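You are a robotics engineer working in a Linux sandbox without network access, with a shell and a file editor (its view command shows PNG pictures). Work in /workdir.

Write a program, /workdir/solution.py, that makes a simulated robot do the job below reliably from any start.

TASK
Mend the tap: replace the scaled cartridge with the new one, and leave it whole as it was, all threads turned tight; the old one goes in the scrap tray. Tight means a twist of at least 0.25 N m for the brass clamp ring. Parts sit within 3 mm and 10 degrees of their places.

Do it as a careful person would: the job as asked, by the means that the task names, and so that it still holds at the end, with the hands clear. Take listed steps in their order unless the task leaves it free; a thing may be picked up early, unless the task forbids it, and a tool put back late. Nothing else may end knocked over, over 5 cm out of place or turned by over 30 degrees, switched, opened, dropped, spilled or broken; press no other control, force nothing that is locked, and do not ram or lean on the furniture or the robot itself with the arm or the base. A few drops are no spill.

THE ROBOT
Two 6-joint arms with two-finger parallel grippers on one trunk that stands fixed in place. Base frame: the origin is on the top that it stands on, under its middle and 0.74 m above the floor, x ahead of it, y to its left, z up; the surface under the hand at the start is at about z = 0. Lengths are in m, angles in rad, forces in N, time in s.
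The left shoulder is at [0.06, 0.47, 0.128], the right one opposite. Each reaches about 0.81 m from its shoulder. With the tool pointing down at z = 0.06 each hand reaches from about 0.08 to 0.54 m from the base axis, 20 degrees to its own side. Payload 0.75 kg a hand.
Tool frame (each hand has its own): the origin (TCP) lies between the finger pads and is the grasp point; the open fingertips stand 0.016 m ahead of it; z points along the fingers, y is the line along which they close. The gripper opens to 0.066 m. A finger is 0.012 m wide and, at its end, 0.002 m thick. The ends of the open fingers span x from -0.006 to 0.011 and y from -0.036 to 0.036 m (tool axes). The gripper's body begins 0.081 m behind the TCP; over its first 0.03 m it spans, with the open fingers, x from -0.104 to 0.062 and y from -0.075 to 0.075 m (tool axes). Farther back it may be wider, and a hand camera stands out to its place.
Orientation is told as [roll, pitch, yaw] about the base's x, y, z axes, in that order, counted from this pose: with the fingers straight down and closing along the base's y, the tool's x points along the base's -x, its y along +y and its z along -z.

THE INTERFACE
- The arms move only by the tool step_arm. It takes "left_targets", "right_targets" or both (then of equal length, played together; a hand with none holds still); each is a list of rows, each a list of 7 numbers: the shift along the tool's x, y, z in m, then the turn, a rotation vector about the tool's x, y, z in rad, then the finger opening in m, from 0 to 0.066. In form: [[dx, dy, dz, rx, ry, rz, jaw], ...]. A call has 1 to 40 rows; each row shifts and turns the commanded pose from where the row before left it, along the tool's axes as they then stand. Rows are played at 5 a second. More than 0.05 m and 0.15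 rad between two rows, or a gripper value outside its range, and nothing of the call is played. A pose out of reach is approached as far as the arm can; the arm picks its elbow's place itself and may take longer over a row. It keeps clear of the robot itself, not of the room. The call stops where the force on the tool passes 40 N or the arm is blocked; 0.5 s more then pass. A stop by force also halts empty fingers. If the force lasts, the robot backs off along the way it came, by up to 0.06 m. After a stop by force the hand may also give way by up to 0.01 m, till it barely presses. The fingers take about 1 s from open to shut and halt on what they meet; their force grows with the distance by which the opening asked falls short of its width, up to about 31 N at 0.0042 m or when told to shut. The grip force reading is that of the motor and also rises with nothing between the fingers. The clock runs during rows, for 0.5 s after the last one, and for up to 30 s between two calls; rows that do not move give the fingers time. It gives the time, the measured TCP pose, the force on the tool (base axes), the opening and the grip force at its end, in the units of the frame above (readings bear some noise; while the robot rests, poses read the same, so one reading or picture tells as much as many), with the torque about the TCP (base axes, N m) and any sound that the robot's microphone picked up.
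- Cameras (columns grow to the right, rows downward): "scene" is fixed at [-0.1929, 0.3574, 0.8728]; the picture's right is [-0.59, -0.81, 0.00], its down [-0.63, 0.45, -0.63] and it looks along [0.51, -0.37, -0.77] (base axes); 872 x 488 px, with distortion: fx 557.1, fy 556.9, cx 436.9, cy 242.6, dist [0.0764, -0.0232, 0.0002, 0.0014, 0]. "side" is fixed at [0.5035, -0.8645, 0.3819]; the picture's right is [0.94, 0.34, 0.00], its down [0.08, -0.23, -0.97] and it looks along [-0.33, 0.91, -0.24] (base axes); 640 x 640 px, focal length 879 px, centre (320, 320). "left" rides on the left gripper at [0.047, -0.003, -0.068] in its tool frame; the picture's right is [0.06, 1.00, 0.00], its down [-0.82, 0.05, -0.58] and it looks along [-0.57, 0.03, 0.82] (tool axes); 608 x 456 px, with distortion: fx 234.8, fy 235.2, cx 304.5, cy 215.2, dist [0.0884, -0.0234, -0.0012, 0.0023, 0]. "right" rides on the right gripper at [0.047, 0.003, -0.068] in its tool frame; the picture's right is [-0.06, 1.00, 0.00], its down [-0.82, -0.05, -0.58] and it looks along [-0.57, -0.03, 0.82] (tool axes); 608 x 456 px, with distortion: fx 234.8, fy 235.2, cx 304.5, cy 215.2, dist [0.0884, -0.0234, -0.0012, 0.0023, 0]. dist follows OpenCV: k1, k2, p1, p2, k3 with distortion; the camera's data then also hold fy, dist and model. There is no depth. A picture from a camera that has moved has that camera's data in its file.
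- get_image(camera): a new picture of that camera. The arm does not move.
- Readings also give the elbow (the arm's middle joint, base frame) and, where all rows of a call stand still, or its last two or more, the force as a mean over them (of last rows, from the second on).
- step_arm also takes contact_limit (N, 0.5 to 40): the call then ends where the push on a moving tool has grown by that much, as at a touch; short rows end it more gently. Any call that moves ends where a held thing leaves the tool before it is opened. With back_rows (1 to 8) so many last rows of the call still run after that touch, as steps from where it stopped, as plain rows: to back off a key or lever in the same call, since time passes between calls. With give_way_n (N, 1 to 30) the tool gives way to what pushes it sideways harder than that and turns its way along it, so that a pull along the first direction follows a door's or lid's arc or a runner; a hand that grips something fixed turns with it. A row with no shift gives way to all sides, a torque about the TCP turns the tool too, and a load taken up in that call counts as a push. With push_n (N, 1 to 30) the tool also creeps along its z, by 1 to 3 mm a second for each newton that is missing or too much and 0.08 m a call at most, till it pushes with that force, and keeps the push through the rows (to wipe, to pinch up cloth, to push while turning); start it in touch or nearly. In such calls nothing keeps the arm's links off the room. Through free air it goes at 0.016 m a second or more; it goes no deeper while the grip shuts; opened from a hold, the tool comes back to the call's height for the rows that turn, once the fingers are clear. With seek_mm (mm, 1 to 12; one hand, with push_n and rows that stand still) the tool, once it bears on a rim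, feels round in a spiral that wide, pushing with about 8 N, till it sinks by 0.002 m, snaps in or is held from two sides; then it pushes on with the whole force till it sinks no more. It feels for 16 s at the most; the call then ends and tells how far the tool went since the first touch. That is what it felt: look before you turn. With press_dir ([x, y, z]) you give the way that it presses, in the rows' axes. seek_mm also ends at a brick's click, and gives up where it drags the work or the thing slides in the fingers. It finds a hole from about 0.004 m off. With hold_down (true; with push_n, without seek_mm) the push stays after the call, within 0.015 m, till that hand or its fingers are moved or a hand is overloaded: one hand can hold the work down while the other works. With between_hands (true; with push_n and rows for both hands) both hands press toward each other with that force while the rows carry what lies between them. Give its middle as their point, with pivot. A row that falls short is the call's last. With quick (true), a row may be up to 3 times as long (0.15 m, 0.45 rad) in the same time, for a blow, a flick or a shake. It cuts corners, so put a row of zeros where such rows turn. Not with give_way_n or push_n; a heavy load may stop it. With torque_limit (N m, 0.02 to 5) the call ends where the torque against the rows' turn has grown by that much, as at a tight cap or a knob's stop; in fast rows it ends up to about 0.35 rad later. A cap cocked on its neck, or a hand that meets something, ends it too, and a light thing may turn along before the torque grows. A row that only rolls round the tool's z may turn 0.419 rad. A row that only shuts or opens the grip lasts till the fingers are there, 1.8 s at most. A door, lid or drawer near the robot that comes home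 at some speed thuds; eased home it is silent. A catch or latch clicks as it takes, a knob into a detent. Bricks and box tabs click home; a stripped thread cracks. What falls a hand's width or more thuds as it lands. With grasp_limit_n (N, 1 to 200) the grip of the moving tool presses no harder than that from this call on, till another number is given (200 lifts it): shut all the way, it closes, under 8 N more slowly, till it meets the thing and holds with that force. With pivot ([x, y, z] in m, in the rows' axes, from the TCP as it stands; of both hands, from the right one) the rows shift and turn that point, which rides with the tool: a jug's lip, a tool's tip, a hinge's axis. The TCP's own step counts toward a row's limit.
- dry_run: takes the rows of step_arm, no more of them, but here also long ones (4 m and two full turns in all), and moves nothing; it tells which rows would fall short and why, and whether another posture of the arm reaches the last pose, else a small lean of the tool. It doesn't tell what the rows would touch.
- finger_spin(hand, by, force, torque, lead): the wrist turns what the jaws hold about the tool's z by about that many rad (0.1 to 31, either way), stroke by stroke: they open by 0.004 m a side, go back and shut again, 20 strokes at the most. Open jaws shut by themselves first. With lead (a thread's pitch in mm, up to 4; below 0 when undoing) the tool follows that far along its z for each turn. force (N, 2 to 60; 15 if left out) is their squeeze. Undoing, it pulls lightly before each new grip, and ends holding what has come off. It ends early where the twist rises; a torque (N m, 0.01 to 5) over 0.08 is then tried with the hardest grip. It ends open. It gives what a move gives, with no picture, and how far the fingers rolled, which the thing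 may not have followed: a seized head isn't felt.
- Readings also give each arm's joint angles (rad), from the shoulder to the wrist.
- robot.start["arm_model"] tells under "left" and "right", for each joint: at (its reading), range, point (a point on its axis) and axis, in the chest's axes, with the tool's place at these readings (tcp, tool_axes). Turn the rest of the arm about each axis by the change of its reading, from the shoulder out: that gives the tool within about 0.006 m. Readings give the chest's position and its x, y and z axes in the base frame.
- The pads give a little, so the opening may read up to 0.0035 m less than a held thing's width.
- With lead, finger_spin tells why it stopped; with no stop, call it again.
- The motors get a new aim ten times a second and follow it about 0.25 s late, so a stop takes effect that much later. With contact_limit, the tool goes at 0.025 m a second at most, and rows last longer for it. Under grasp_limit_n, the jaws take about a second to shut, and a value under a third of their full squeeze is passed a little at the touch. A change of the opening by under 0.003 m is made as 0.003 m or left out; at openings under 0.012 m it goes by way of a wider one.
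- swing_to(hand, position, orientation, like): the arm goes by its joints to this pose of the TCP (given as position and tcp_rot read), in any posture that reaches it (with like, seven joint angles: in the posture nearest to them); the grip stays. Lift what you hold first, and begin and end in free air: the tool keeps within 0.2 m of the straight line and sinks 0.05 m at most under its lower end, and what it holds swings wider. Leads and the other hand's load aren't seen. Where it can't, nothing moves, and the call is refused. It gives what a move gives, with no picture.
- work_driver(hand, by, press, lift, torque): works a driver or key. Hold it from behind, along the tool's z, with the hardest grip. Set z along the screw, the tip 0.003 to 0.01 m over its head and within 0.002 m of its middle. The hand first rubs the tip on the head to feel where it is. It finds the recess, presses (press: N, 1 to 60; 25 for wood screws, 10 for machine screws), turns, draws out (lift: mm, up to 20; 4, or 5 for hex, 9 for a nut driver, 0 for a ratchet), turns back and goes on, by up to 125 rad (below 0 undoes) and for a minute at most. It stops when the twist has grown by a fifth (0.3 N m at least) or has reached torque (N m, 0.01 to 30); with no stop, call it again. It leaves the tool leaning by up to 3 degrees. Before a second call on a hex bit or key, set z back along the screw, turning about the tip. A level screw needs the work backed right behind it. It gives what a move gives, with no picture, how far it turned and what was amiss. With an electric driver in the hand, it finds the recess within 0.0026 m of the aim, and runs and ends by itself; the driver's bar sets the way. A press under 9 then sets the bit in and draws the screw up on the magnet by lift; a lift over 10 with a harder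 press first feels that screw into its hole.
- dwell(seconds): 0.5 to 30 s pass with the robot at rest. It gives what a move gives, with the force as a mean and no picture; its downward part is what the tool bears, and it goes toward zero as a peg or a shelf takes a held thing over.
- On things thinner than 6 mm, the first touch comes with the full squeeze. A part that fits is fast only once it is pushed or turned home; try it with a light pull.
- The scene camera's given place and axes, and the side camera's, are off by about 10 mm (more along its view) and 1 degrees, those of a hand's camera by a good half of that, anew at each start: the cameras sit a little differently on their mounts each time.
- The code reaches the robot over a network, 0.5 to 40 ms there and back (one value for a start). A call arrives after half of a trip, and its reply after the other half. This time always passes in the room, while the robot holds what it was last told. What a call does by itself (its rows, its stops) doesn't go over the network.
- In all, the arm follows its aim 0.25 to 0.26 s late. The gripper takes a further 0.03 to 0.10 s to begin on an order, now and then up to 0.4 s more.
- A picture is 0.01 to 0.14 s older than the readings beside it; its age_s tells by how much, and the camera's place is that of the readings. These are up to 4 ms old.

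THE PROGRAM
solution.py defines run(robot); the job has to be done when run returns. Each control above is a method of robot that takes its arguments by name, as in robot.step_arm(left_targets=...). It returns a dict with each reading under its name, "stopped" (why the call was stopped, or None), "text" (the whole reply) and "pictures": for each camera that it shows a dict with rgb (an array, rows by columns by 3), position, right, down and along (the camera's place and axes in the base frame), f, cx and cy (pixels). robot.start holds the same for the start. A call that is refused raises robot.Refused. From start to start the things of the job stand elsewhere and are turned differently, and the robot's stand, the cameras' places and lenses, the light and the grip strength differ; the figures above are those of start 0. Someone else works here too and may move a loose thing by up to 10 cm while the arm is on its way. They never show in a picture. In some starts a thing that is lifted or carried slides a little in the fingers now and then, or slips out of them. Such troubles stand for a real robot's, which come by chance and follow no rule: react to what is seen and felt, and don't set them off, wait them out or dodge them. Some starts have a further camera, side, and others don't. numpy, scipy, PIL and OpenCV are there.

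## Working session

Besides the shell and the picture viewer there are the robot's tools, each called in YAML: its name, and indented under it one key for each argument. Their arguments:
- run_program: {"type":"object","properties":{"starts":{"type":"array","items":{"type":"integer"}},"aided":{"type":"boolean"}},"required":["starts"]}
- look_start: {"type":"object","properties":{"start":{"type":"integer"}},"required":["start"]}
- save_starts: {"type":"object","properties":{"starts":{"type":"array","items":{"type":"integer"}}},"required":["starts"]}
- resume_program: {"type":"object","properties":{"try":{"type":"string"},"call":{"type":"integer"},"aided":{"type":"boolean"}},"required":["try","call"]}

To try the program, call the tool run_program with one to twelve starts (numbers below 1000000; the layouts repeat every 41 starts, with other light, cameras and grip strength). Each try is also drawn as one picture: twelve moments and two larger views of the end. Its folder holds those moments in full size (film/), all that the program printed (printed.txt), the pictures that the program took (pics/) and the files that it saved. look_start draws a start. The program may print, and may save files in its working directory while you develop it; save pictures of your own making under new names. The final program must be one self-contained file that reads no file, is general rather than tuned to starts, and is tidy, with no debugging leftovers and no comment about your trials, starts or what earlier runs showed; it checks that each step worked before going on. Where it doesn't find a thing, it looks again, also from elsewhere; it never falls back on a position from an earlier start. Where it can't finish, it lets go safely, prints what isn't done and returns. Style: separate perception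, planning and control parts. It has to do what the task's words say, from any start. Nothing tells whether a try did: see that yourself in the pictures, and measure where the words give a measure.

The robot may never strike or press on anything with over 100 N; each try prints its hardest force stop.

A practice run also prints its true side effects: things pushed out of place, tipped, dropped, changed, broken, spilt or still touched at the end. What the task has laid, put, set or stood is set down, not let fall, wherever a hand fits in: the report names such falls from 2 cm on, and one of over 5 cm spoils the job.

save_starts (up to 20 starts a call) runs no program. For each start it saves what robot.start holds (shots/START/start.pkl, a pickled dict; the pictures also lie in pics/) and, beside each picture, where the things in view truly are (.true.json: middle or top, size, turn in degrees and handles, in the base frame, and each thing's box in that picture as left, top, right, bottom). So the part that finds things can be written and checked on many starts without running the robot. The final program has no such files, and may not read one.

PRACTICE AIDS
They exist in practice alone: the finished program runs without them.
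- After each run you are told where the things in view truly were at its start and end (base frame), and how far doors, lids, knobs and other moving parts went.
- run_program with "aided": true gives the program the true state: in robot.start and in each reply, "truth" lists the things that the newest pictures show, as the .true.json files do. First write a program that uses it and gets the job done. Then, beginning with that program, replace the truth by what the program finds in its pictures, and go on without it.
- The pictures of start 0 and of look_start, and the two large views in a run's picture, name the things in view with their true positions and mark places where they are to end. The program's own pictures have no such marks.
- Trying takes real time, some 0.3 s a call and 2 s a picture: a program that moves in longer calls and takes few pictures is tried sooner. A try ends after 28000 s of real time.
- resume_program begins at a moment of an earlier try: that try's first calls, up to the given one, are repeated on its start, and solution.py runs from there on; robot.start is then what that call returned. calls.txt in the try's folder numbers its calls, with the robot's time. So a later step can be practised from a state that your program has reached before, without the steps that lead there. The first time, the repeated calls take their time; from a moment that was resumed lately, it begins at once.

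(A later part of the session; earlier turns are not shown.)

```bash
cd /workdir && cat src/3*
```

```text
# ---------------------------------------------------------------------------------------------
# Perception
# ---------------------------------------------------------------------------------------------

Fit = namedtuple('Fit', 'pose score seen information')   # seen is the share of the outline that shows
Prior = namedtuple('Prior', 'pivot spread')   # standard deviations of a twist in the pivot's frame


def prior(pivot, shifts, turns):
    """A prior with its shifts given in mm and its turns in degrees."""
    return Prior(pivot, np.r_[np.multiply(shifts, MM), np.multiply(turns, DEG)])


def sample(image, pixels):
    """The image's values at an array of pixels that has two or three dimensions."""
    grid = np.float32(pixels).reshape(len(pixels), -1, 2)
    values = cv2.remap(image, grid, None, cv2.INTER_LINEAR, borderMode=cv2.BORDER_REPLICATE)
    return values.reshape(pixels.shape[:-1] + image.shape[2:])


def finger_points(opening, side):
    return (FINGER + opening / 2 * Y) * [1, side, 1]


class Picture:
    """A hand camera's picture, in colours that make the table a neutral 1."""

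    def __init__(self, data, pose, table_colour):
        self.pose = pose
        self.focal = np.array([data['f'], data.get('fy', data['f'])])
        self.centre = np.array([data['cx'], data['cy']])
        self.lens = np.array(data.get('dist', np.zeros(5)), float)
        self.colours = cv2.GaussianBlur(np.float32(data['rgb']) / np.float32(table_colour), (0, 0), 0.6)
        self.free = np.zeros(self.colours.shape[:2], np.uint8)
        self.free[3:-3, 3:-3] = 1

    @property
    def eye(self):
        return self.pose[:3, 3]

    def project(self, points):
        x, y, z = np.moveaxis(transform(inverse(self.pose), points), -1, 0)
        z = np.maximum(z, 0.3 * np.hypot(x, y) + 1e-6)
        x, y = x / z, y / z
        r = np.minimum(x * x + y * y, 3.2)
        k1, k2, p1, p2, k3 = self.lens
        gain = 1 + r * (k1 + r * (k2 + r * k3))
        return self.centre + self.focal * np.stack([x * gain + 2 * p1 * x * y + p2 * (r + 2 * x * x),
                                                    y * gain + 2 * p2 * x * y + p1 * (r + 2 * y * y)], -1)

    def on_level(self, pixels, height):
        """Where the rays through these pixels meet a level plane."""
        matrix = np.array([[self.focal[0], 0, self.centre[0]], [0, self.focal[1], self.centre[1]], [0, 0, 1]])
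        plane = cv2.undistortPointsIter(np.reshape(np.float64(pixels), (-1, 1, 2)), matrix, self.lens,
                                        None, None, (3, 30, 1e-9))[:, 0]
        rays = np.c_[plane, np.ones(len(plane))] @ self.pose[:3, :3].T
        return self.eye + rays * ((height - self.eye[2]) / np.minimum(rays[:, 2], -1e-3))[:, None]

    def shows(self, pixels):
        return sample(self.free, pixels) > 0

    def _blank(self, polygon, margin, filled=True):
        polygon = np.int32(np.round(polygon))
        cv2.polylines(self.free, [polygon], True, 0, 2 * margin + 1)
        if filled:
            cv2.fillPoly(self.free, [polygon], 0)

    def blank_fingers(self, tool, opening):
        for side in (-1, 1):
            back, tip, toe, face = self.project(transform(tool, finger_points(opening, side)))
            base = tip + 0.7 * (back - tip) + (0, -12 if opening < 0.03 else 0)
            self._blank([tip + 9 * (back - tip), tip, toe, toe + 4 * (face - toe),
                         self.centre + (side * 2000, 2000)], 3)
            if opening < 0.05:
                self._blank([base, base + (side * 600, 0), base + (side * 600, 600)], 3)

    def without(self, shape, pose, margin=3):
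        """The same picture with a shape blanked out; of flat solids on the table, only the rims."""
        picture = copy(self)
        picture.free = self.free.copy()
        for solid in shape:
            points = transform(pose, solid.vertices)
            picture._blank(cv2.convexHull(np.float32(self.project(points)))[:, 0], margin, points[:, 2].max() > 15 * MM)
        return picture

    def without_others(self, things, sought):
        picture = self
        for thing in things:
            if thing is not sought and thing.doubt <= CLOSE:
                picture = picture.without(thing.bulk, thing.pose)
        return picture

    def contrast(self, inner, outer, tints):
        """How well the step in colour between two pixels fits an edge with this tint."""
        step = sample(self.colours, inner) - sample(self.colours, outer)
        return np.where(tints.any(-1), dot(step, np.float32(tints)), 0.7 * norm(step))

    def edges_near(self, pixels, normals, tints, reach):
        """The offset of the best edge along each normal, and its contrast."""
        offsets = np.arange(-reach - 0.5, reach + 0.6, 0.5)
        line = pixels[:, None] + normals[:, None] * offsets[:, None]
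        along, half = (normals[:, ::-1] * [1, -1])[:, None], 0.8 * normals[:, None]
        strength = np.mean([self.contrast(line + k * along - half, line + k * along + half, tints[:, None])
                            for k in (-1, 0, 1)], 0)
        before, here, after = strength[:, :-2], strength[:, 1:-1], strength[:, 2:]
        peaks = np.where((here >= before) & (here > after), here, 0)
        best = np.arange(len(pixels)), np.argmax(np.sqrt(peaks.clip(0)) * (1 - 0.6 * (offsets[1:-1] / reach)**2), 1)
        shift = 0.25 * (before - after) / np.minimum(before - 2 * here + after, -1e-9)
        return offsets[1:-1][best[1]] + shift[best].clip(-0.5, 0.5), peaks[best]


class Matcher:
    """Fits a shape to pictures, starting from a guess of its pose."""

    def __init__(self, pictures, shape, guess, belief, tracer=outline_of):
        self.pictures, self.shape, self.guess, self.belief, self.tracer = pictures, shape, guess, belief, tracer
        self.in_pivot = inverse(belief.pivot) @ guess

    def pose(self, twist):
        return self.belief.pivot @ motion(twist) @ self.in_pivot

    def outlines(self, twist):
        """For each picture, the outline in the pivot's frame."""
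        for picture in self.pictures:
            outline = self.tracer(self.shape, transform(inverse(self.pose(twist)), picture.eye))
            if len(outline.points):
                yield picture, outline._replace(points=transform(self.in_pivot, outline.points),
                                                normals=outline.normals @ self.in_pivot[:3, :3].T)

    def pixels(self, picture, points, twist):
        return picture.project(transform(self.belief.pivot @ motion(twist), points))

    def doubt(self, twists):
        return 0.004 * np.sum((twists / self.belief.spread)**2, -1)

    def scores(self, around, steps, band):
        """How well each step from a twist fits, judged across a band along the edges."""
        total, count, expected = 0, 0, 0
        for picture, outline in self.outlines(around):
            every = slice(None, None, max(1, len(outline.points) // 60))
            across = outline.normals * np.minimum(band, outline.depths)[:, None]
            points = np.array([outline.points - across, outline.points + across])[:, every]
            pixels, slopes = jacobian(lambda step: self.pixels(picture, points, around + step), 6)
            inner, outer = [(np.float32(steps) @ np.float32(slope.reshape(-1, 6).T)).reshape(len(steps), -1, 2)
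                            + np.float32(start) for start, slope in zip(pixels, slopes)]
            shown = picture.shows(inner) & picture.shows(outer)
            total += np.sum(shown * np.tanh(4 * picture.contrast(inner, outer, outline.tints[every])), 1)
            count += shown.sum(1)
            expected += points.shape[1]
        return total / (count + 0.25 * expected + 1) - self.doubt(around + steps)

    def promise(self):
        """A quick, rough score."""
        steps = np.random.default_rng(0).normal(size=(200, 6)) * self.belief.spread
        return self.scores(np.zeros(6), steps, 5 * MM).max()

    def search(self, widest, keep):
        """Promising twists, found by sampling ever closer round the best so far."""
        random = np.random.default_rng(0)
        points = np.vstack([outline.points for _, outline in self.outlines(np.zeros(6))])
        effect = np.r_[1, 1, 1, [np.sqrt(np.mean(norm(np.cross(axis, points))**2)) for axis in np.eye(3)]]
        finest = 1.2 * min(norm(p.eye - self.guess[:3, 3]) / p.focal[0] for p in self.pictures)
        spread, twists = self.belief.spread, np.zeros((1, 6))
        band = np.clip(0.6 * np.max(spread * effect), finest, widest)
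        while True:
            count = int(np.clip(6 * np.prod(1 + 1.5 * spread * effect / band), 100, 12000 // len(twists)))
            steps = np.r_[np.zeros((1, 6)), random.normal(size=(count, 6))] * spread
            scores = np.concatenate([self.scores(around, steps, band) for around in twists])
            tried = (twists[:, None] + steps).reshape(-1, 6)[np.argsort(-scores)[:300]]
            twists = tried[:0]
            while len(tried) and len(twists) < keep:
                twists = np.r_[twists, tried[:1]]
                tried = tried[norm((tried - tried[0]) * effect) > band]
            if band <= finest:
                return twists
            spread = np.minimum(self.belief.spread, 0.7 * band / effect)
            band = max(band / 2, finest)

    def refine(self, twist):
        """Pulls the outline onto the nearest edges."""
        stiffness = np.diag(self.belief.spread**-2.0)
        for reach in (4, 3, 2, 2):
            matches, count = [], 0
            for picture, outline in self.outlines(twist):
                count += len(outline.points)
                pixels = self.pixels(picture, outline.points, twist)
                normals = unit(self.pixels(picture, outline.points + 0.1 * MM * outline.normals, twist) - pixels)
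                shown = picture.shows(pixels)
                if shown.any():
                    points, pixels, normals = outline.points[shown], pixels[shown], normals[shown]
                    offsets, strength = picture.edges_near(pixels, normals, outline.tints[shown], reach)
                    matches.append((picture, points, pixels + offsets[:, None] * normals, normals, strength))
            if not matches:
                return Fit(self.guess, 0.0, 0, 0 * stiffness)
            trust = np.tanh(np.concatenate([match[4] for match in matches]) / 0.12)
            for scale in (0.6 * reach, 0.4 * reach, 0.3 * reach):
                misses, slopes = jacobian(lambda step: np.concatenate([
                    np.sum((self.pixels(picture, points, twist + step) - targets) * normals, 1)
                    for picture, points, targets, normals, _ in matches]), 6)
                weights = trust / (1 + (misses / scale)**2)**2
                information = slopes.T @ (slopes * weights[:, None])
                twist = twist - np.linalg.solve(information + stiffness,
                                                slopes.T @ (weights * misses) + stiffness @ twist)
        score = np.sum(trust * np.exp(-(misses / 0.9)**2)) / (len(trust) + 5)
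        return Fit(self.pose(twist), score - self.doubt(twist), len(trust) / count, information)

    def fit(self, widest=6 * MM, keep=4):
        """The best fit; its score runs from about 0 to 1."""
        return best_of(map(self.refine, self.search(widest, keep)))


def best_of(fits):
    return max(fits, key=lambda fit: fit.score, default=Fit(np.eye(4), 0.0, 0, np.zeros((6, 6))))


def refit(pictures, shape, pose, pivot, shifts, turns, widest=4 * MM):
    """The best fit near a pose; the leeway is in mm and degrees, in the pivot's frame."""
    return Matcher(pictures, shape, pose, prior(pivot, shifts, turns)).fit(widest, keep=3)


def finger_outline(opening, eye):
    points, normals = [], []
    for side in (-1, 1):
        corners = finger_points(opening, side)
        for start, end, shares in ((1, 0, np.linspace(0.08, 1, 22)), (1, 2, np.linspace(0.25, 0.75, 6)),
                                   (2, 3, np.linspace(0.05, 1, 26))):
            step = corners[end] - corners[start]
            points.append(corners[start] + np.outer(shares, step))
            normal = unit(np.cross(step, points[-1] - eye))
            normals.append(normal * np.sign(normal @ (corners[start] - corners.mean(0)))[:, None])
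    count = sum(map(len, points))
    return Outline(np.vstack(points), np.vstack(normals), np.tile(DARK, (count, 1)), np.full(count, 5 * MM))


def find_mount(shots, nominal, table_colour):
    """The camera's true pose in the tool frame, from the open fingers' silhouette."""
    backlit = dict(shots[0], rgb=np.percentile([shot['rgb'] for shot in shots], 70, axis=0))
    fit = Matcher([Picture(backlit, nominal, table_colour)], OPEN, np.eye(4),
                  prior(nominal, (6, 6, 6), (0.5, 0.5, 0.5)), finger_outline).fit(3 * MM, keep=6)
    return inverse(fit.pose) @ nominal, fit.score


def find_table_colour(shots):
    """The commonest light, greyish colour in the part of the pictures beyond the fingertips."""
    pixels = np.float32([shot['rgb'][:len(shot['rgb']) // 3:3, ::3] for shot in shots]).reshape(-1, 3)
    pixels = pixels[(pixels.min(1) > 60) & (pixels.max(1) < 252)]
    hues = np.log(pixels[:, [0, 2]] / pixels[:, [1]])
    centre = np.median(hues, 0)
    for reach in (0.15, 0.1, 0.06, 0.04):
        alike = norm(hues - centre) < reach
        centre = np.median(hues[alike], 0) if alike.any() else centre
    return np.median(pixels[alike] if alike.any() else pixels, 0)


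def spots(picture, tint, count=25):
    """The pixels and strengths of small spots of a colour."""
    channel = picture.colours @ np.float32(tint)
    blobs = np.max([cv2.GaussianBlur(channel, (0, 0), size) - cv2.GaussianBlur(channel, (0, 0), 2.2 * size)
                    for size in (1.4, 2.8)], 0)
    rows, columns = np.nonzero((blobs == cv2.dilate(blobs, np.ones((7, 7)))) & (blobs > 0.012) & (picture.free > 0))
    best = np.argsort(-blobs[rows, columns])[:count]
    return np.c_[columns, rows][best], blobs[rows, columns][best]


def dot_pairs(picture, height, count=3):
    """Level poses at which the lever's red and blue dot may lie, the likeliest first."""
    (reds, red_strength), (blues, blue_strength) = spots(picture, RED), spots(picture, BLUE)
    if not len(reds) or not len(blues):
        return []
    reds, blues = picture.on_level(reds, height)[:, None], picture.on_level(blues, height)[None]
    merit = np.minimum.outer(red_strength, blue_strength) * np.exp(-((norm(reds - blues) - DOT_SPACING) / (4 * MM))**2)
    best = np.unravel_index(np.argsort(-merit, axis=None)[:count], merit.shape)
    return [upright(middle, np.arctan2(span[1], span[0]))
            for middle, span, value in zip((reds + blues)[best] / 2, (blues - reds)[best], merit[best]) if value > 0.008]


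def sight_tap(picture):
    """The whole tap in a picture whose pose may be off by some degrees."""
    return best_of(Matcher([picture], WHOLE_TAP, dots @ frame(-DOTS_ON_TAP), prior(dots, (4, 4, 6), (3, 3, 6))).fit(8 * MM)
                   for dots in dot_pairs(picture, DOTS_ON_TAP[2]))


Sighting = namedtuple('Sighting', 'joints tap_in_camera weight')


def sighting(joints, picture, fit):
    """A fit of the whole tap as a measurement of the pose of its dots in the camera's frame."""
    dots = inverse(picture.pose) @ fit.pose @ frame(DOTS_ON_TAP)
    scatter = np.linalg.inv(3 * fit.information + np.eye(6)) + np.diag(np.repeat([0.3 * MM, 0.08 * DEG], 3)**2)
    return Sighting(joints, dots, np.linalg.cholesky(np.linalg.inv(scatter)).T)


def calibrate(kinematics, mount, sightings, tap):
    """The joints' offsets, the camera's mount and the tap's pose that explain the sightings."""
    spread = np.r_[np.multiply((1.5, 0.4, 0.4, 3, 3, 3, 0.4, 0.4, 0.3), DEG), 0.4 * MM, 0.4 * MM, 0.4 * MM, 1, 1, 1]

    def unpack(state):
        return (state[:6], frame(state[9:12]) @ turn(state[6:9], FINGER[1, 2] * Z) @ mount,
                tap @ upright((*state[12:14], 0), state[14]))

    def misses(state):
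        offsets, camera, stand = unpack(state)
        dots = stand @ frame(DOTS_ON_TAP)
        return np.concatenate([
            seen.weight @ twist_of(inverse(kinematics.forward(seen.joints + offsets) @ camera @ seen.tap_in_camera) @ dots)
            for seen in sightings])

    state = np.zeros(len(spread))
    for scale in (1e4, 300, 100, 30, 10, 6, 6):
        miss, slopes = jacobian(lambda step: misses(state + step), len(state))
        errors = np.sum(miss.reshape(-1, 6)**2, 1)
        weights = np.repeat(1 / (1 + errors / scale), 6)
        state -= np.linalg.solve(slopes.T @ (slopes * weights[:, None]) + np.diag(spread**-2),
                                 slopes.T @ (weights * miss) + state / spread**2)
    return (*unpack(state), np.sum(errors < 25))


def align(kinematics, taps):
    """The waists' offsets at which both arms see the tap in one place, and how far it stays apart."""
    def turned_taps(angles):
        return [turn(arm.axes[0] * angle, arm.points[0]) @ tap for arm, angle, tap in zip(kinematics, angles, taps)]

    def misses(angles):
        first, second = turned_taps(angles)
        return np.r_[twist_of(inverse(first) @ second)[[0, 1, 5]] / (MM, MM, 0.4 * DEG), angles / (1.5 * DEG)]

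    miss, slopes = jacobian(misses, 2)
    angles = -np.linalg.lstsq(slopes, miss, rcond=None)[0]
    return angles, turned_taps(angles), norm(misses(angles))


def mosaic(pictures, measure, height=0.0):
    """For each cell at this height, the sum of a measure over the pictures that show it, and their count."""
    total, count, points = 0, 0, GRID + height * Z
    for picture in pictures:
        pixels = picture.project(points)
        shown = picture.shows(pixels) & (norm((points - picture.eye)[..., :2]) < 1.3 * picture.eye[2])
        total, count = total + shown * sample(np.float32(measure(picture)), pixels), count + shown
    return total, count


def smooth(picture):
    grey = cv2.GaussianBlur(np.log(picture.colours.mean(-1) + 0.1), (0, 0), 0.8)
    return cv2.erode(np.uint8(np.hypot(cv2.Sobel(grey, -1, 1, 0), cv2.Sobel(grey, -1, 0, 1)) < 0.28), None) > 0


def like_table(picture):
    grey = np.maximum(picture.colours.mean(-1), 0.05)
    return smooth(picture) & (grey > 0.45) & (cv2.blur(norm(picture.colours / grey[..., None] - 1), (5, 5)) < 0.11)


def clear_table(pictures, things):
    """The cells that are bare table or are taken up by one of these things."""
    votes, count = mosaic(pictures, like_table)
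    clear = (votes >= 1.5) & (votes >= 0.6 * count)
    for thing in things:
        points = transform(thing.pose, thing.skin)
        clear |= widened(footprint(points), 0.012 + 0.25 * points[:, 2].max()) > 0
    _, labels, stats, _ = cv2.connectedComponentsWithStats(np.uint8(depth_in(clear) > 0.015))
    return widened(labels == 1 + np.argmax(stats[1:, cv2.CC_STAT_AREA]), 0.016) > 0


def likely_places(pictures, thing, region, count):
    """Places in the region where the pictures show a patch of the thing's size and colour."""
    def likeness(picture):
        return (picture.colours - 1) @ np.float32(thing.tint) if thing.tint.any() else 2.0 - smooth(picture) - like_table(picture)

    total, views = map(np.float32, mosaic(pictures, likeness, thing.middle[2]))
    inner, outer = (cv2.GaussianBlur(total, (0, 0), size) / (cv2.GaussianBlur(views, (0, 0), size) + 0.2)
                    for size in np.multiply((0.6, 1.5), thing.radius / CELL))
    patch = inner - outer
    peaks = region & (patch == widened(patch, 0.7 * thing.radius))
    return GRID[peaks][np.argsort(-patch[peaks])[:count]]


def nearest_showing(pictures, point, count=3):
    showing = [picture for picture in pictures if picture.shows(picture.project(point[None]))[0]]
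    return sorted(showing, key=lambda picture: norm(picture.eye - point))[:count]


def merit(fit):
    """The fit's score with the unseen share of its outline counted as a poor match."""
    return fit.seen * fit.score + (1 - fit.seen) * 0.15


def climb(pictures, thing, fit):
    """Fits again and again from the last fit, as long as that gets better."""
    for _ in range(5):
        again = refit(pictures, thing.shape, fit.pose, frame(transform(fit.pose, thing.middle)), *np.multiply(thing.leeway, 0.6))
        if merit(again) < merit(fit) + 0.01:
            break
        fit = again
    return fit


def with_handle(pictures, part, hub):
    """The lever's best fit with its hub like that, either way up."""
    belief = prior(frame(transform(hub, part.middle)), (1.5, 1.5, 1.5), (5, 5, 5))
    poses = [hub @ turn(flip * X, part.middle) @ turn(spin * Z) for flip in (0, np.pi) for spin in np.arange(0, 360, 12) * DEG]
    poses.sort(key=lambda pose: Matcher(pictures, part.shape[-1:], pose, belief).promise())
    return max((Matcher(pictures, part.shape, pose, belief).fit(keep=2) for pose in poses[-4:]), key=merit)


def fits_from(pictures, thing, guesses):
    """The few best fits that grow out of many rough guesses; their scores are merits."""
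    matchers = []
    for guess in guesses:
        centre = transform(guess, thing.middle)
        showing = nearest_showing(pictures, centre)
        if len(showing) > 1:
            matchers.append(Matcher(showing, thing.core, guess, prior(frame(centre), *thing.leeway)))
    rough = [(matcher.pictures, matcher.fit(keep=2)) for matcher in sorted(matchers, key=Matcher.promise)[-16:]]
    rough.sort(key=lambda pair: -merit(pair[1]))
    fits = []
    while rough and len(fits) < 4:
        showing, fit = rough[0]
        rough = [pair for pair in rough if np.abs(transform(pair[1].pose - fit.pose, thing.middle + [[0, 0, 0], 0.01 * Z])).max() > 3 * MM]
        fit = climb(showing, thing, fit if thing.core is thing.shape else with_handle(showing, thing, fit.pose))
        fits.append(fit._replace(score=merit(fit)))
    return fits


def rummage(pictures, thing, region, floor=np.zeros(GRID.shape[:2]), count=4):
    """The best fit of a thing that rests in any way anywhere in the region."""
    def grounded(fit):
        points = transform(fit.pose, thing.skin)
        gap = np.min(points[:, 2] - floor[cells_of(points)]), points[:, 2].min()
        return fit._replace(score=fit.score - 10 * max(gap[0] - 4 * MM, -gap[1] - 4 * MM, 0))

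    rests = [thing.resting(attitude, thing.bulk if thing.core is thing.shape else thing.core) for attitude in thing.attitudes()]
    return best_of(map(grounded, fits_from(pictures, thing, [
        frame(place + floor[cells_of(place)] * Z) @ rest for place in likely_places(pictures, thing, region, count) for rest in rests])))


def covered_score(pictures, bench, part, pose):
    """How well the tap's edges show where the part, in this pose, would hide them."""
    tap = bench.tap.pose
    cover = placed(part.shape, inverse(tap) @ pose)

    def covered(shape, eye):
        outline = outline_of(shape, eye)
        return outline.only(np.any([solid.hides(outline.points, eye) for solid in cover], 0))

    return Matcher(pictures, bench.tap_shape(), tap, prior(tap, (1.5, 1.5, 1), (0.1, 0.1, 0.5)), covered).refine(np.zeros(6)).score


def rummage_on_tap(pictures, bench, part):
    """The best fit of a part that has fallen back onto the tap and may hang askew."""
    guesses = [raised(bench.seat(part), height) @ frame(part.middle) @ attitude @ frame(-part.middle)
               for height in np.arange(0, part.entry + 20 * MM, 10 * MM)
               for attitude in part.attitudes() if lean_of(attitude) < 65 * DEG]
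    return best_of(fit for fit in fits_from(pictures, part, guesses)
                   if transform(fit.pose, part.middle)[2] > transform(part.seat, part.middle)[2] - 4 * MM
                   and fit.score > covered_score(pictures, bench, part, fit.pose))


def locate(pictures, bench, thing, region, count):
    """The best fit of a thing in a region, among the other things."""
    pictures_without = [picture.without_others(bench.things, thing) for picture in pictures]
    if thing not in bench.parts:
        return rummage(pictures_without, thing, region, count=count)
    fits = [rummage(pictures_without, thing, region, bench.floor(), count)]
    if region[cells_of(bench.tap.pose[:3, 3])]:
        fits.append(rummage_on_tap(pictures, bench, thing))
    return best_of(fits)


def levelled(pose, point, height=0.0):
    """The upright pose at this height that has a point of its axis where the given pose has it."""
    return upright(transform(pose, point) * [1, 1, 0] + height * Z, yaw_of(pose))


def refit_tap(pictures, bench):
    """The tap with the parts on it, close to where it is believed to be."""
    shape = bench.tap_shape()
    top = (max(solid.vertices[:, 2].max() for solid in shape) - 10 * MM) * Z
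    guess = levelled(bench.tap.pose, top)
    return refit(pictures, shape, guess, guess @ frame(top), (2.5, 2.5, 1), (0.4, 0.4, 1.5))


def refit_thing(pictures, thing):
    """A thing that lies as believed, though it may have shifted a little."""
    return refit(pictures, thing.shape, thing.pose, frame(thing.centre), (3, 3, 1), (0.7, 0.7, 2))


def refit_offered(pictures, part):
    """A part that the other hand holds out."""
    return refit(pictures, part.shape, part.pose, frame(part.centre), (3, 3, 3), (2, 2, 2))


def refit_held(picture, part, tool):
    """The part in the fingers, where it was gripped or else where it has slid to."""
    pivot = tool @ frame(PINCH)
    kept = refit([picture], part.shape, part.pose, pivot, (1, 1, 1), (0.5, 1, 1.5), 2 * MM)
    slid = refit([picture], part.shape, part.pose, pivot, (4, 1, 5), (1, 8, 5))
    return slid if slid.score > kept.score + 0.05 else kept


def lug_angle(pictures, part, pose):
    """The turn about its axis that brings the lug onto the blue bump in a cartridge's silhouette."""
    angles = np.arange(0, 360, 4) * DEG
    probes = np.array([[(19.5 * np.cos(a), 19.5 * np.sin(a), z) for z in range(21, 36, 2)] for a in angles]) * MM
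    evidence = 0
    for picture in pictures:
        seen = refit([picture], part.shape[:2], pose, pose @ frame(part.middle), (1.5, 1.5, 1), (1, 1, 0.1), 2 * MM).pose
        pixels = picture.project(transform(seen, probes))
        red, _, blue = np.moveaxis(sample(picture.colours, pixels), -1, 0)
        blueness = np.clip(4 * (blue - red) / (blue + red + 1e-6), 0, 1)
        evidence += np.mean(picture.without(part.shape[:3], seen, 0).shows(pixels) * (blueness - 0.5), 1)
    return angles[np.argmax(sum(np.roll(evidence, shift) for shift in range(-2, 3)))]


def study(pictures, part, guess):
    """The exact pose of a part, from close pictures taken round it."""
    fit = refit(pictures, part.shape, guess, guess @ frame(part.middle), (4, 4, 4), (5, 5, 4), 5 * MM)
    pose = fit.pose
    if part.tint is BLUE:
        pose = pose @ turn(lug_angle(pictures, part, pose) * Z)
        fit = refit(pictures, part.shape, pose, pose @ frame(part.middle), (1, 1, 1), (1, 1, 6), 2 * MM)
    if lean_of(fit.pose) < 3 * DEG:
        return fit._replace(pose=levelled(fit.pose, part.middle, fit.pose[2, 3]))
    return fit
```

```bash
cd /workdir && cat src/4*
```

```text
# ---------------------------------------------------------------------------------------------
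# Planning
# ---------------------------------------------------------------------------------------------

ROW_TIME = 0.2
LEAST_BEND = 0.3                                  # of the elbow
JOINT_MARGIN = 6 * DEG
TRUNK, SHOULDER = 0.03, 0.09                      # their radii
MEETING = np.array([0.22, 0, 0.3])                # where one hand passes a part to the other
LOW_TRAVEL = 0.085                                # above any loose part
TALL = 0.28


def in_reach(kinematics, pose, bend=LEAST_BEND):
    joints = kinematics.inverse(pose)
    low, high = kinematics.limits.T
    return (joints[2] > bend and abs(joints[3]) < 110 * DEG and joints[4] > 20 * DEG
            and np.all((joints > low + JOINT_MARGIN) & (joints < high - JOINT_MARGIN)))


def outward(kinematics, point):
    """The level direction from the shoulder to the point."""
    return unit((point - kinematics.shoulder) * [1, 1, 0])


def hand_pose(kinematics, point, lean=0.0, roll=0.0, sideways=0.0, in_tool=(0, 0, 0)):
    """The tool's pose with a point of its own frame at the given point.

    The fingers point down, leaning away from the shoulder and sideways, and the wrist is rolled
    anticlockwise from its middle.
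    """
    out = outward(kinematics, point)
    axes = (rotation(np.arctan2(out[1], out[0]) * Z) @ rotation(sideways * X) @ rotation(-lean * Y)
            @ rotation(roll * Z) @ HAND_DOWN[:3, :3])
    return frame(point - axes @ in_tool, axes)


def leaned_into_reach(kinematics, pose, point=None, bend=LEAST_BEND):
    """The pose, leaned outward about a point no more than the arm needs to reach it."""
    point = pose[:3, 3] if point is None else point
    axis = np.cross(outward(kinematics, point), Z)
    for lean in np.arange(0, 80, 2) * DEG:
        leaned = turn(axis * lean, point) @ pose
        if kinematics.inverse(leaned)[2] > bend:
            return leaned
    raise Trouble('a place is out of reach')


def path_between(kinematics, start, end, speed):
    """Joint angles, row by row, along a straight line; the wrist rolls within its range."""
    first, last = (kinematics.forward(np.r_[joints[:5], 0]) for joints in (start, end))
    step = twist_of(inverse(first) @ last)
    count = int(max(norm(step[:3]) / (speed * ROW_TIME), (norm(step[3:]) + abs(end[5] - start[5])) / 0.11)) + 1
    even = np.arange(1, count + 1) / count
    shares = (even + even**2 * (3 - 2 * even)) / 2
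    return [np.r_[kinematics.inverse(between(first, last, share))[:5], start[5] + share * (end[5] - start[5])]
            for share in shares]


def rest_pose(kinematics):
    return next(vantage_points(kinematics, 0))


def vantage_points(kinematics, attempt):
    """Poses high over the arm's half of the table; other ones for each attempt."""
    side = np.sign(kinematics.shoulder[1])
    for y, lean, roll in ((0.42, 0, 0), (0.42, 0, 110), (0.42, 0, -110), (0.17, 0, -110), (0.17, 25, 0), (0.17, 0, 110)):
        point = np.array([0.255 - 0.03 * attempt, side * (y + 0.03 * attempt), 0.32])
        yield leaned_into_reach(kinematics, hand_pose(kinematics, point, lean * DEG, side * (roll + 25 * attempt) * DEG))


def views_of_tap(kinematics, tap, attempt):
    """Poses from which the camera sees the lever's dots and the plate, with the wrist well varied."""
    point = transform(tap, 0.11 * Z)
    for lean, sideways, roll in DEG * np.array([
            (0, 0, -120), (15, 0, -60), (10, 18, -20), (0, 0, 20), (10, -18, 60), (0, 0, 110), (20, 10, 145),
            (15, 15, 80), (-10, -10, 0), (10, -15, -40), (10, 15, -90), (15, -10, -145),
            (20, -15, 120), (0, 10, 45), (20, 5, -110), (0, -10, -75)]):
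        pose = hand_pose(kinematics, point, lean, roll * (1 - 0.1 * attempt), sideways, in_tool=MM * np.array([12, 0, 135]))
        yield leaned_into_reach(kinematics, pose, point, bend=0.45)


def views_of(kinematics, relief, point, distance, twist=0.0):
    """Three poses with the point in clear view beyond the fingertips, from different sides."""
    for roll in np.array([-110, 0, 110]) * DEG + twist:
        for extra in np.arange(0, 0.25, 0.015):
            pose = hand_pose(kinematics, point, roll=roll, in_tool=(0.01, 0, distance + extra))
            pose = leaned_into_reach(kinematics, pose, point)
            if relief.gap(kinematics, pose, hand_skin(OPEN), wide=True) > 0.015:
                yield pose
                break


def backed_off(kinematics, tool, distance=45 * MM):
    return leaned_into_reach(kinematics, tool @ frame(-distance * Z))


def peeking(kinematics, relief, tool, height):
    """The tool raised and set aside, so that the camera sees past its load to the place below."""
    for shift in (45 * MM, 30 * MM, 15 * MM, 0):
        pose = leaned_into_reach(kinematics, frame(height * Z - shift * unit(tool[:3, 0] * [1, 1, 0])) @ tool)
        if relief.gap(kinematics, pose, hand_skin(OPEN), wide=True) > 0.005:
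            break
    return pose


class Relief:
    """How high each cell of the table is built up. Unknown things are taken to be tall, and to lean back."""

    def __init__(self, bench, leave_out=None):
        front = np.maximum.accumulate(np.where(bench.clear, GRID[..., 0], -1), axis=0)
        heights = np.where(bench.clear, 0, widened(np.minimum(1.7 * (GRID[..., 0] - front), TALL), 12 * MM))
        heights[norm(GRID) < TRUNK] = 1
        for shoulder in bench.shoulders:
            heights[norm((GRID - shoulder)[..., :2]) < SHOULDER] = TALL
        for thing in bench.things:
            if thing.pose is not None and thing is not leave_out:
                points = transform(thing.pose, thing.skin)
                np.maximum.at(heights, cells_of(points), points[:, 2])
        self.exact = cv2.morphologyEx(heights, cv2.MORPH_CLOSE, None)
        self.wide, self.snags = widened(self.exact, 12 * MM), bench.snags

    def gap(self, kinematics, tool, points, wide=False):
        """How far the forearm and these points of the tool frame stay above everything."""
        joints = kinematics.chain(kinematics.inverse(tool))[1]
        points = np.vstack([transform(tool, points), np.linspace(joints[2], joints[4], 20) - 0.05 * Z])
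        return np.min(points[:, 2] - (self.wide if wide else self.exact)[cells_of(points)])


def route(kinematics, relief, start, goal, points):
    """The corners of a way up, across and down that keeps these points of the tool frame clear."""
    def poses_between(first, last):
        joints = path_between(kinematics, kinematics.inverse(first), kinematics.inverse(last), 0.08)
        return [first, *map(kinematics.forward, joints)]

    def clear(pose):
        return transform(pose, points)[:, 2].min() > LOW_TRAVEL and relief.gap(kinematics, pose, points, wide=True) > 0.012

    for detour, height in product((0, 0.05, 0.1), max(start[2, 3], goal[2, 3]) + np.arange(0, 0.32, 0.01)):
        corners = [leaned_into_reach(kinematics, raised(pose, height - pose[2, 3])) for pose in (start, goal)]
        if detour:
            straight = poses_between(*corners)
            corners.insert(1, leaned_into_reach(kinematics, frame(detour * X) @ straight[len(straight) // 2]))
        if all(clear(pose) for leg in zip(corners, corners[1:]) for pose in poses_between(*leg)):
            return [*corners, goal]
    raise Trouble('there is no clear way')


class Grip(namedtuple('Grip', 'cost pose width')):
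    """The tool's pose in a part's frame, and the part's width between the fingers."""

    @property
    def opening(self):
        return min(OPEN, self.width + 18 * MM)

    @property
    def skin(self):
        return hand_skin(self.opening)


# A goal is a pose for a part with its cost; a plan adds the grip and all the costs of the way.
Goal = namedtuple('Goal', 'cost pose')
Plan = namedtuple('Plan', 'cost grip pose')


def cheapest(options):
    return min(options, key=lambda option: option.cost, default=Plan(np.inf, None, None))


def grips_round(part, site, width, cost):
    """The grips that close along the y axis of a frame in the part."""
    for pitch in np.arange(-180, 180, 10) * DEG:
        pose = site @ turn(pitch * Y) @ HAND_DOWN @ frame(-PINCH)
        x, y, z = transform(inverse(pose), part.skin).T
        bulge = np.abs(y[(np.abs(x - PINCH[0]) < 11 * MM) & (z < 17 * MM)]).max() - width / 2
        if bulge < 4 * MM and z.min() > -55 * MM:
            yield Grip(cost + (bulge > 0.5 * MM) + 8 * max(x.max() - part.radius, 0) + 3 * np.abs(y).max(), pose, width)


@cache
def body_grips(part, hold):
    return [grip for azimuth in np.arange(0, 360, 15) * DEG
            for grip in grips_round(part, upright(hold * Z, azimuth), 2 * part.radius, 0)]


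@cache
def all_grips(part):
    return ([grip for hold in sorted({part.table_hold, part.tap_hold}) for grip in body_grips(part, hold)]
            + [grip for site, width in part.handle for grip in grips_round(part, site, width, 2)])


def slant(tool):
    """The cost of the tool's lean; it counts double where the fingers do not close level."""
    return (lean_of(tool @ HAND_DOWN)**2 + tool[2, 1]**2) / (30 * DEG)**2


def strain(kinematics, relief, tool, points):
    """The cost of holding the tool there; it is infinite out of reach or too close to something."""
    if not (in_reach(kinematics, tool) and in_reach(kinematics, raised(tool, 35 * MM))
            and relief.gap(kinematics, tool, points) > 1.5 * MM):
        return np.inf
    snags = sum(norm(twist_of(inverse(tool) @ snag) * np.repeat([25, 1], 3)) < 0.5 for snag in relief.snags)
    cramped = relief.gap(kinematics, tool, points, wide=True) < 0
    return slant(tool) + 0.06 * kinematics.inverse(tool)[5]**2 + 0.5 * cramped + snags


def plan_delivery(kinematics, relief, grip, goals, most_lean=np.pi, bound=np.inf):
    """The cheapest goal for a part in this grip; those that cannot beat the bound are passed over."""
    best = cheapest([])
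    for cost, pose in goals:
        if lean_of(pose @ grip.pose @ HAND_DOWN) <= most_lean and cost + slant(pose @ grip.pose) < min(best.cost, bound, 20):
            best = cheapest([best, Plan(cost + strain(kinematics, relief, pose @ grip.pose, grip.skin), grip, pose)])
    return best


def plan_pick(kinematics, relief, part, grips, sequel):
    """The cheapest grip on the part where it lies. The sequel gives the cost of what follows, up to a bound."""
    best = cheapest([])
    for grip in sorted(grips, key=lambda grip: grip.cost + slant(part.pose @ grip.pose)):
        if grip.cost + slant(part.pose @ grip.pose) >= min(best.cost, 7):
            break
        cost = grip.cost + strain(kinematics, relief, part.pose @ grip.pose, grip.skin)
        if cost < best.cost:
            best = cheapest([best, Plan(cost + sequel(grip, best.cost - cost), grip, part.pose)])
    return best


def plan_handover(giver, taker, part, held):
    """A pose in mid-air at which the taker gets a grip on the part that can stand it up."""
    hand, across = KDTree(transform(held.pose, held.skin)), unit(taker.shoulder - giver.shoulder)
    best = cheapest([])
    for grip in body_grips(part, part.table_hold):
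        cost = grip.cost + slant(part.rests[0] @ grip.pose)
        if cost > 3 or hand.query(transform(grip.pose, grip.skin))[0].min() < 9 * MM:
            continue
        facing = Rotation.align_vectors([across], [(held.pose - grip.pose)[:3, 2]])[0].as_matrix()
        for spin in np.arange(0, 360, 15) * DEG:
            pose = frame(MEETING, rotation(spin * across) @ facing) @ frame(-part.middle)
            hands = (giver, pose @ held.pose), (taker, pose @ grip.pose)
            total = cost + 0.15 * sum(slant(tool) for _, tool in hands)
            if total < best.cost and all(in_reach(arm, tool @ frame(-back * Z)) for arm, tool in hands for back in (0, 0.1)):
                best = Plan(total, grip, pose)
    return best


def spun_round(point, pose):
    return [upright(point, yaw) @ pose for yaw in np.arange(0, 360, 30) * DEG]


def parking_goals(kinematics, relief, part, rests, wish):
    """Ways to lay the part on the table with room all round it, close to a wished place."""
    room, headroom = depth_in(relief.exact < 2 * MM), depth_in(relief.exact < LOW_TRAVEL)
    span = norm((GRID - kinematics.shoulder)[..., :2])
    handy = (span > 0.2) & (span < 0.5) & (GRID[..., 0] > 0.08) & (norm(GRID) > 0.16)
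    costs = np.where(handy, 50 * np.maximum(0.065 - room, 0) + 30 * np.maximum(0.12 - headroom, 0)
                     + 5 * norm(GRID - wish), np.inf)
    goals = []
    for _ in range(4):
        cell = np.unravel_index(np.argmin(costs), costs.shape)
        goals += [Goal(costs[cell] + 6 * (rank > 0), pose)
                  for rank, rest in enumerate(rests) for pose in spun_round(GRID[cell], rest)
                  if room[cells_of(transform(pose, part.skin))].min() > 0.02]
        costs[norm(GRID - GRID[cell]) < 0.05] = np.inf
    return goals


def hops():
    """Level offsets at which to try a fit, the nearest first."""
    yield np.zeros(3)
    for radius, count in ((1.4 * MM, 6), (2.8 * MM, 10)):
        for angle in np.arange(count) * 2 * np.pi / count:
            yield radius * rotation(angle * Z) @ X
```

```bash
cd /workdir && sed -n 1,380p src/5*
```

```text
# ---------------------------------------------------------------------------------------------
# Control
# ---------------------------------------------------------------------------------------------

Shot = namedtuple('Shot', 'data reading opening')


class Arm:
    """One arm with its gripper and camera, steered by its true joint angles.

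    A joint's true angle is its reading plus an offset. The command has to lead the reading by a
    bias, which bears the weight, and by a trail in the way the joint moves, which overcomes its
    friction. Both are learnt on the go.
    """
    STIFFNESS = np.array([43, 265, 227, 10, 37, 10.4])          # N m per rad
    TRAILS = DEG * np.array([0.13, 1.0, 0.45, 0.12, 0.3, 0.3])

    def __init__(self, robot, side):
        start = robot.start
        self.robot, self.side = robot, side
        self.kinematics = Kinematics(start['arm_model'][side], frame_of_axes(start['chest position'], start['chest axes']))
        self.offsets, self.biases, self.trails = np.zeros(6), np.zeros(6), self.TRAILS
        self.jaw, self.table_colour, self.heard = OPEN, None, ''
        self.grip, self.load = None, None         # the grip under way, and the part once it is held
        self._read(start)
        camera = start['pictures'][side]
        self.mount = inverse(self.read_pose) @ frame_of_axes(
            camera['position'], [camera[key] for key in ('right', 'down', 'along')])
        self._command_anew()

    @property
    def joints(self):
        return self.reading + self.offsets

    @property
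    def pose(self):
        return self.kinematics.forward(self.joints)

    @property
    def rolled(self):
        """How far the wrist is rolled from its middle, anticlockwise as seen from behind."""
        return -np.sign(self.kinematics.axes[5] @ self.kinematics.tool[:3, 2]) * self.joints[5]

    @property
    def points(self):
        """Points all over the hand and its load, in the tool frame."""
        return np.vstack([hand_skin(OPEN), *([transform(inverse(self.grip.pose), self.load.skin)] if self.load else [])])

    def shoot(self):
        return Shot(self.robot.get_image(camera=self.side)['pictures'][self.side], self.reading, self.opening)

    def picture(self, shot):
        tool = self.kinematics.forward(shot.reading + self.offsets)
        picture = Picture(shot.data, tool @ self.mount, self.table_colour)
        picture.blank_fingers(tool, shot.opening)
        return picture

    def look(self):
        return self.picture(self.shoot())

    def _read(self, reply):
        axes = Rotation.from_euler('xyz', reply[self.side + '_tcp_rot']).as_matrix()
        self.read_pose = frame(reply[self.side + '_position'], axes @ HAND_DOWN[:3, :3])
        self.reading = self.kinematics.inverse(self.read_pose)
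        self.opening, self.twist = reply[self.side + '_width'], reply[self.side + '_moment'][2]
        self.heard += reply.get('heard') or ''
        if self.load:
            self.load.pose = self.pose @ inverse(self.grip.pose)
        return reply

    def _command_anew(self):
        """Makes the commanded pose known again; rows only tell how it changes."""
        self.command, self.biases = self.read_pose, self.biases * [0, 1, 0, 0, 0, 0]
        angles = Rotation.from_matrix((self.command @ HAND_DOWN)[:3, :3]).as_euler('xyz')
        with suppress(self.robot.Refused):
            self._read(self.robot.swing_to(hand=self.side, position=self.command[:3, 3].tolist(),
                                           orientation=angles.tolist()))

    def _rows(self, start, poses):
        rows = []
        for pose in poses:
            step = twist_of(inverse(start) @ pose)
            only_rolls = norm(step[[0, 1, 3, 4]]) < 1e-9
            count = int(max(norm(step[:3]) / 0.049, norm(step[3:]) / (0.41 if only_rolls else 0.149))) + 1
            stages = [between(start, pose, k / count) for k in range(count + 1)]
            rows += [[*twist_of(inverse(a) @ b).round(9).tolist(), float(self.jaw)] for a, b in zip(stages, stages[1:])]
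            start = pose
        return rows

    def _play(self, poses, **options):
        """Commands these poses, a row each, and tells whether all were played."""
        rows, self.command = self._rows(self.command, poses), poses[-1]
        for first in range(0, len(rows), 40):
            reply = self._read(self.robot.step_arm(**{self.side + '_targets': rows[first:first + 40]}, **options))
            slipped = self.load and ('left the tool' in (reply['stopped'] or '') or not self._pinching())
            if slipped or reply['stopped'] or 'out of reach' in reply['text']:
                self._command_anew()
                if slipped:
                    part, self.load = self.load, None
                    part.fall()
                    raise Trouble(f'the {part.name} slipped out of the fingers')
                return False
        return True

    def _pinching(self):
        return -5 * MM < self.opening - self.grip.width < 6 * MM

    def _follow(self, path, force=np.zeros(3), slack=0.25 * MM):
        """Follows a path of true joint angles, pressing with a force on what it meets.

        A joint with no more to do than the slack is left to its friction. Gives the way each
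        joint was last driven, or None if the arm was stopped.
        """
        least = slack / np.maximum(norm(self.kinematics.levers(path[-1])), 0.08)
        idle = np.all(np.abs(np.array(path) - self.joints) < least, axis=0)
        here, senses, commands = self.joints, np.zeros(6), []
        for joints in path:
            joints = np.where(idle, self.joints, joints)
            moves = np.abs(joints - here) > 0.2 * least
            senses, here = np.where(moves, np.sign(joints - here), senses), np.where(moves, joints, here)
            load = self.kinematics.levers(joints) @ force / self.STIFFNESS
            commands.append(self.kinematics.forward(joints - self.offsets + self.biases + senses * self.trails + load))
        return senses if self._play(commands + commands[-1:]) else None

    def move(self, pose, speed=0.15, **options):
        """Goes straight to the pose through free air, and learns from where it ends."""
        start = self.joints
        senses = self._follow(path_between(self.kinematics, start, self.kinematics.inverse(pose), speed), **options)
        if senses is None:
            raise Trouble(f'the {self.side} arm was stopped on its way')
        surprise = self.kinematics.inverse(self.command) - self.reading - self.biases - senses * self.trails
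        surprise = np.clip(surprise * np.abs(senses), -DEG, DEG)
        self.biases = self.biases + 0.45 * surprise
        growth = 0.1 * senses * surprise * (np.abs(self.joints - start) > DEG)
        self.trails = np.clip(self.trails + growth, 0.6 * self.TRAILS, 1.5 * self.TRAILS)

    def settle(self, pose, within=0.8 * MM, tries=5):
        """Goes to the pose through free air and corrects till it is there; its height matters less."""
        for _ in range(tries):
            miss = twist_of(inverse(pose) @ self.pose)[3:] * 0.05, (self.pose - pose)[:3, 3] * [1, 1, 0.4]
            if max(map(norm, miss)) < within:
                return
            self.move(pose, 0.08, slack=0.6 * within)

    def press(self, pose, force=np.zeros(3), speed=0.03):
        """Goes toward the pose and ends up pressing with the force, if something is in the way."""
        self._follow(path_between(self.kinematics, self.joints, self.kinematics.inverse(pose), speed), force)

    def relax(self):
        """Stops pressing and leaves all joints to their friction."""
        self._follow([self.joints])

    def drive(self, goal, most):
        """Goes straight up or down to the goal, pressing ever harder where it sticks, up to a force.

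        It ends at a snap. Tells whether it got there.
        """
        sense, force, self.heard = np.sign((goal - self.pose)[2, 3]), 0, ''
        left = abs((goal - self.pose)[2, 3])
        while left > 0.7 * MM and force <= most and 'snap' not in self.heard:
            self.press(raised(goal, -sense * max(left - 4 * MM, -MM)), sense * force * Z)
            before, left = left, sense * (goal - self.pose)[2, 3]
            force += 4 * (before - left < MM)
        return left <= 0.7 * MM or 'snap' in self.heard

    def open_for(self, grip):
        """Has the fingers open for a grip during the next move."""
        self.grip, self.jaw = grip, grip.opening

    def pinch(self, part):
        """Shuts the fingers on the part."""
        self._set_fingers(0)
        if not self._pinching():
            part.doubt = NEARBY
            raise Trouble(f'the fingers missed the {part.name}')

    def hold(self, part):
        """Takes the part up as the load; the fingers bring it to their middle."""
        self.pinch(part)
        pose = inverse(part.pose) @ self.pose
        aside = transform(inverse(pose) @ self.grip.pose, PINCH[2] * Z)[1]
        self.load, self.grip = part, self.grip._replace(pose=pose @ frame(aside * Y))

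    def let_go(self):
        self.load = None
        self._set_fingers(self.grip.opening)

    def _set_fingers(self, opening):
        self.relax()
        self.jaw = opening
        self._play([self.command] * 2)

    def withdraw(self, distance=45 * MM):
        """Lets go and backs off along the fingers."""
        if self.jaw == 0:
            self.let_go()
        self.grip = None
        self.move(backed_off(self.kinematics, self.pose, distance), 0.08)

    def roll(self, angle, rise=0.0, step=0.4, **options):
        """Rolls the wrist alone, anticlockwise as seen from behind, while it draws back by the rise."""
        count = int(abs(angle) / step) + 1
        return self._play([self.command @ upright(-rise * share * Z, -angle * share)
                           for share in np.arange(1, count + 1) / count], **options)


class Team:
    """The two arms. One keeps out of the way while the other works."""

    def __init__(self, robot, bench):
        self.bench, self.arms = bench, [Arm(robot, 'left'), Arm(robot, 'right')]
        bench.shoulders = [arm.kinematics.shoulder for arm in self.arms]

    def nearest(self, point):
        return min(self.arms, key=lambda arm: norm(point - arm.kinematics.shoulder))

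    def other(self, arm):
        return self.arms[arm is self.arms[0]]

    def go(self, arm, pose):
        """Takes the other arm out of the way and this one to the pose."""
        self.rest(self.other(arm))
        self.travel(arm, pose)

    def hover(self, arm, pose, height):
        """Brings the tool to rest straight above the pose."""
        above = leaned_into_reach(arm.kinematics, raised(pose, height))
        self.travel(arm, above)
        arm.settle(above, 2 * MM)

    def rest(self, arm):
        pose = rest_pose(arm.kinematics)
        if norm((pose - arm.pose)[:3, 3]) > 0.04:
            self.travel(arm, pose)

    def travel(self, arm, pose):
        """Takes the arm to the pose, over whatever stands on the table."""
        for corner in route(arm.kinematics, Relief(self.bench, arm.load), arm.pose, pose, arm.points):
            step = twist_of(inverse(arm.pose) @ corner)
            if norm(step[:3]) + 0.1 * norm(step[3:]) > 3 * MM:
                arm.move(corner, 0.15 if norm(step[:3]) > 0.1 else 0.08)


class Scout:
    """Takes the cameras round and keeps the beliefs about the bench up to date."""
    WORK_AREA = (GRID[..., 0] > -0.05) & (GRID[..., 0] < 0.52) & (np.abs(GRID[..., 1]) < 0.58)
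    FOUND = 0.25                                  # the least score of a true fit

    def __init__(self, team):
        self.team, self.bench, self.surveys, self.searches = team, team.bench, 0, 0

    def survey(self):
        """Looks over the table, calibrates the arms on the tap and finds the other things."""
        bench, arms = self.bench, self.team.arms
        shots = self._look_over_table()
        for arm in arms:
            arm.table_colour = find_table_colour([shot.data for shot in shots[arm]])
            mount, score = find_mount([shot.data for shot in shots[arm]], arm.mount, arm.table_colour)
            if score < 0.6:
                raise Trouble(f'the {arm.side} camera does not make out its fingers')
            arm.mount = mount
        fit = best_of(sight_tap(arm.picture(shot)) for arm in arms for shot in shots[arm])
        if fit.score < 0.45:
            raise Trouble('the tap is not to be seen')
        taps = [self._calibrate(arm, levelled(fit.pose, DOTS_ON_TAP), shots[arm]) for arm in arms]
        angles, taps, miss = align([arm.kinematics for arm in arms], taps)
        if miss > 8:
            raise Trouble('the arms see the tap in different places')
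        for arm, angle in zip(arms, angles):
            arm.offsets[0] += angle
        bench.put_whole_tap(between(*taps, 0.5))
        pictures = [arm.picture(shot).without(WHOLE_TAP[1:], bench.tap.pose) for arm in arms for shot in shots[arm]]
        for thing in (bench.tray, bench.board, bench.new):
            fit = rummage(pictures, thing, self.WORK_AREA & (GRID[..., 0] > 0.03))
            if fit.score > self.FOUND:
                thing.pose, thing.doubt = fit.pose, CLOSE
        bench.clear = clear_table(pictures, [thing for thing in bench.things if thing.pose is not None])

    def _look_over_table(self):
        shots = {arm: [] for arm in self.team.arms}
        for arm in self.team.arms:
            arm.jaw = OPEN
            for pose in vantage_points(arm.kinematics, self.surveys % 3):
                self.team.go(arm, pose)
                shots[arm].append(arm.shoot())
        self.surveys += 1
        return shots

    def _calibrate(self, arm, tap, shots):
        """Sets the arm's offsets and gives the tap's pose as it sees it. Adds its shots to the others."""
        views, sightings = list(views_of_tap(arm.kinematics, tap, (self.surveys - 1) % 3)), []
        self.team.go(arm, views[0])
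        for index, pose in enumerate(views):
            if index:
                arm.move(pose)
            shots.append(arm.shoot())
            picture = arm.picture(shots[-1])
            fit = sight_tap(picture)
            if fit.score > 0.5:
                sightings.append(sighting(arm.reading, picture, fit))
            if index >= 6 and len(sightings) >= 5:
                offsets, mount, seen, agreeing = calibrate(arm.kinematics, arm.mount, sightings, tap)
                if agreeing >= (6 if index < 12 else 5):
                    arm.offsets, arm.mount = offsets, mount
                    return seen
        raise Trouble(f'the {arm.side} arm could not be calibrated')

    def check(self, arm, thing):
        """Looks whether a thing is where it is believed to be, and corrects the belief."""
        bench, picture = self.bench, self.look_past_load(arm)
        thing = bench.tap if thing in bench.riders else thing
        fit = refit_tap([picture], bench) if thing is bench.tap else refit_thing([picture], thing)
        if fit.score < self.FOUND:
            thing.doubt = CLOSE
            raise Trouble(f'the {thing.name} is not where it was')
        bench.move(thing, fit.pose)

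    def look_past_load(self, arm):
        """A picture without the load, whose place in the fingers is checked on the way."""
        picture, part = arm.look(), arm.load
        if not part:
            return picture
        part.pose = refit_held(picture, part, arm.pose).pose
        arm.grip = arm.grip._replace(pose=inverse(part.pose) @ arm.pose)
        return picture.without(part.shape, part.pose)

    def find(self, thing):
        """Makes sure of a thing's pose, searching ever wider for it."""
        last = thing.pose
        if thing.doubt and thing in self.bench.riders:
            self.bench.riders.remove(thing)
        for doubt in (CLOSE, NEARBY, NEARBY, FAR, ANYWHERE):
            if 0 < thing.doubt <= doubt and (doubt == CLOSE or self._search(thing, doubt)):
                self._study(thing)
                if thing.doubt and last is not None:
                    self.bench.move(thing, last)
        if thing.doubt:
            raise Trouble(f'the {thing.name} is not to be found')

    def _look_round(self, point, distance):
        arm, pictures = self.team.nearest(point), []
        self.searches += 1
        for pose in views_of(arm.kinematics, Relief(self.bench), point, distance, (0, 0.7, -0.7)[self.searches % 3]):
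            arm.jaw = OPEN
            self.team.go(arm, pose)
            pictures.append(arm.look())
        return pictures

    def _search(self, thing, doubt):
        if doubt == ANYWHERE:
            pictures = [arm.picture(shot) for arm, shots in self._look_over_table().items() for shot in shots]
            region = self.WORK_AREA
        else:
            place = thing.centre * [1, 1, 0]
            pictures, region = self._look_round(place, 0.2 + 0.4 * doubt), norm(GRID - place) < doubt + 0.04
        fit = locate(pictures, self.bench, thing, region & self.bench.clear if doubt == NEARBY else region, 4)
        if fit.score > self.FOUND:
            self.bench.move(thing, fit.pose)
        return fit.score > self.FOUND

    def _study(self, thing):
        bench = self.bench
        if thing in bench.parts:
            pictures = self._look_round(thing.centre, 0.075)
            fit = locate(pictures, bench, thing, norm((GRID - thing.centre)[..., :2]) < 0.025, 1)
            fit = study(pictures, thing, fit.pose) if fit.score > self.FOUND else fit
        else:
            pictures = self._look_round(thing.centre, 0.14)
            fit = refit_tap(pictures, bench) if thing is bench.tap else refit_thing(pictures, thing)
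        if fit.score > self.FOUND:
            bench.move(thing, fit.pose)
            thing.doubt = 0
            bench.clear |= norm((GRID - thing.centre)[..., :2]) < 0.05
            if thing in bench.parts and bench.is_on_tap(thing):
                bench.put_on_tap(thing)


class Porter:
```

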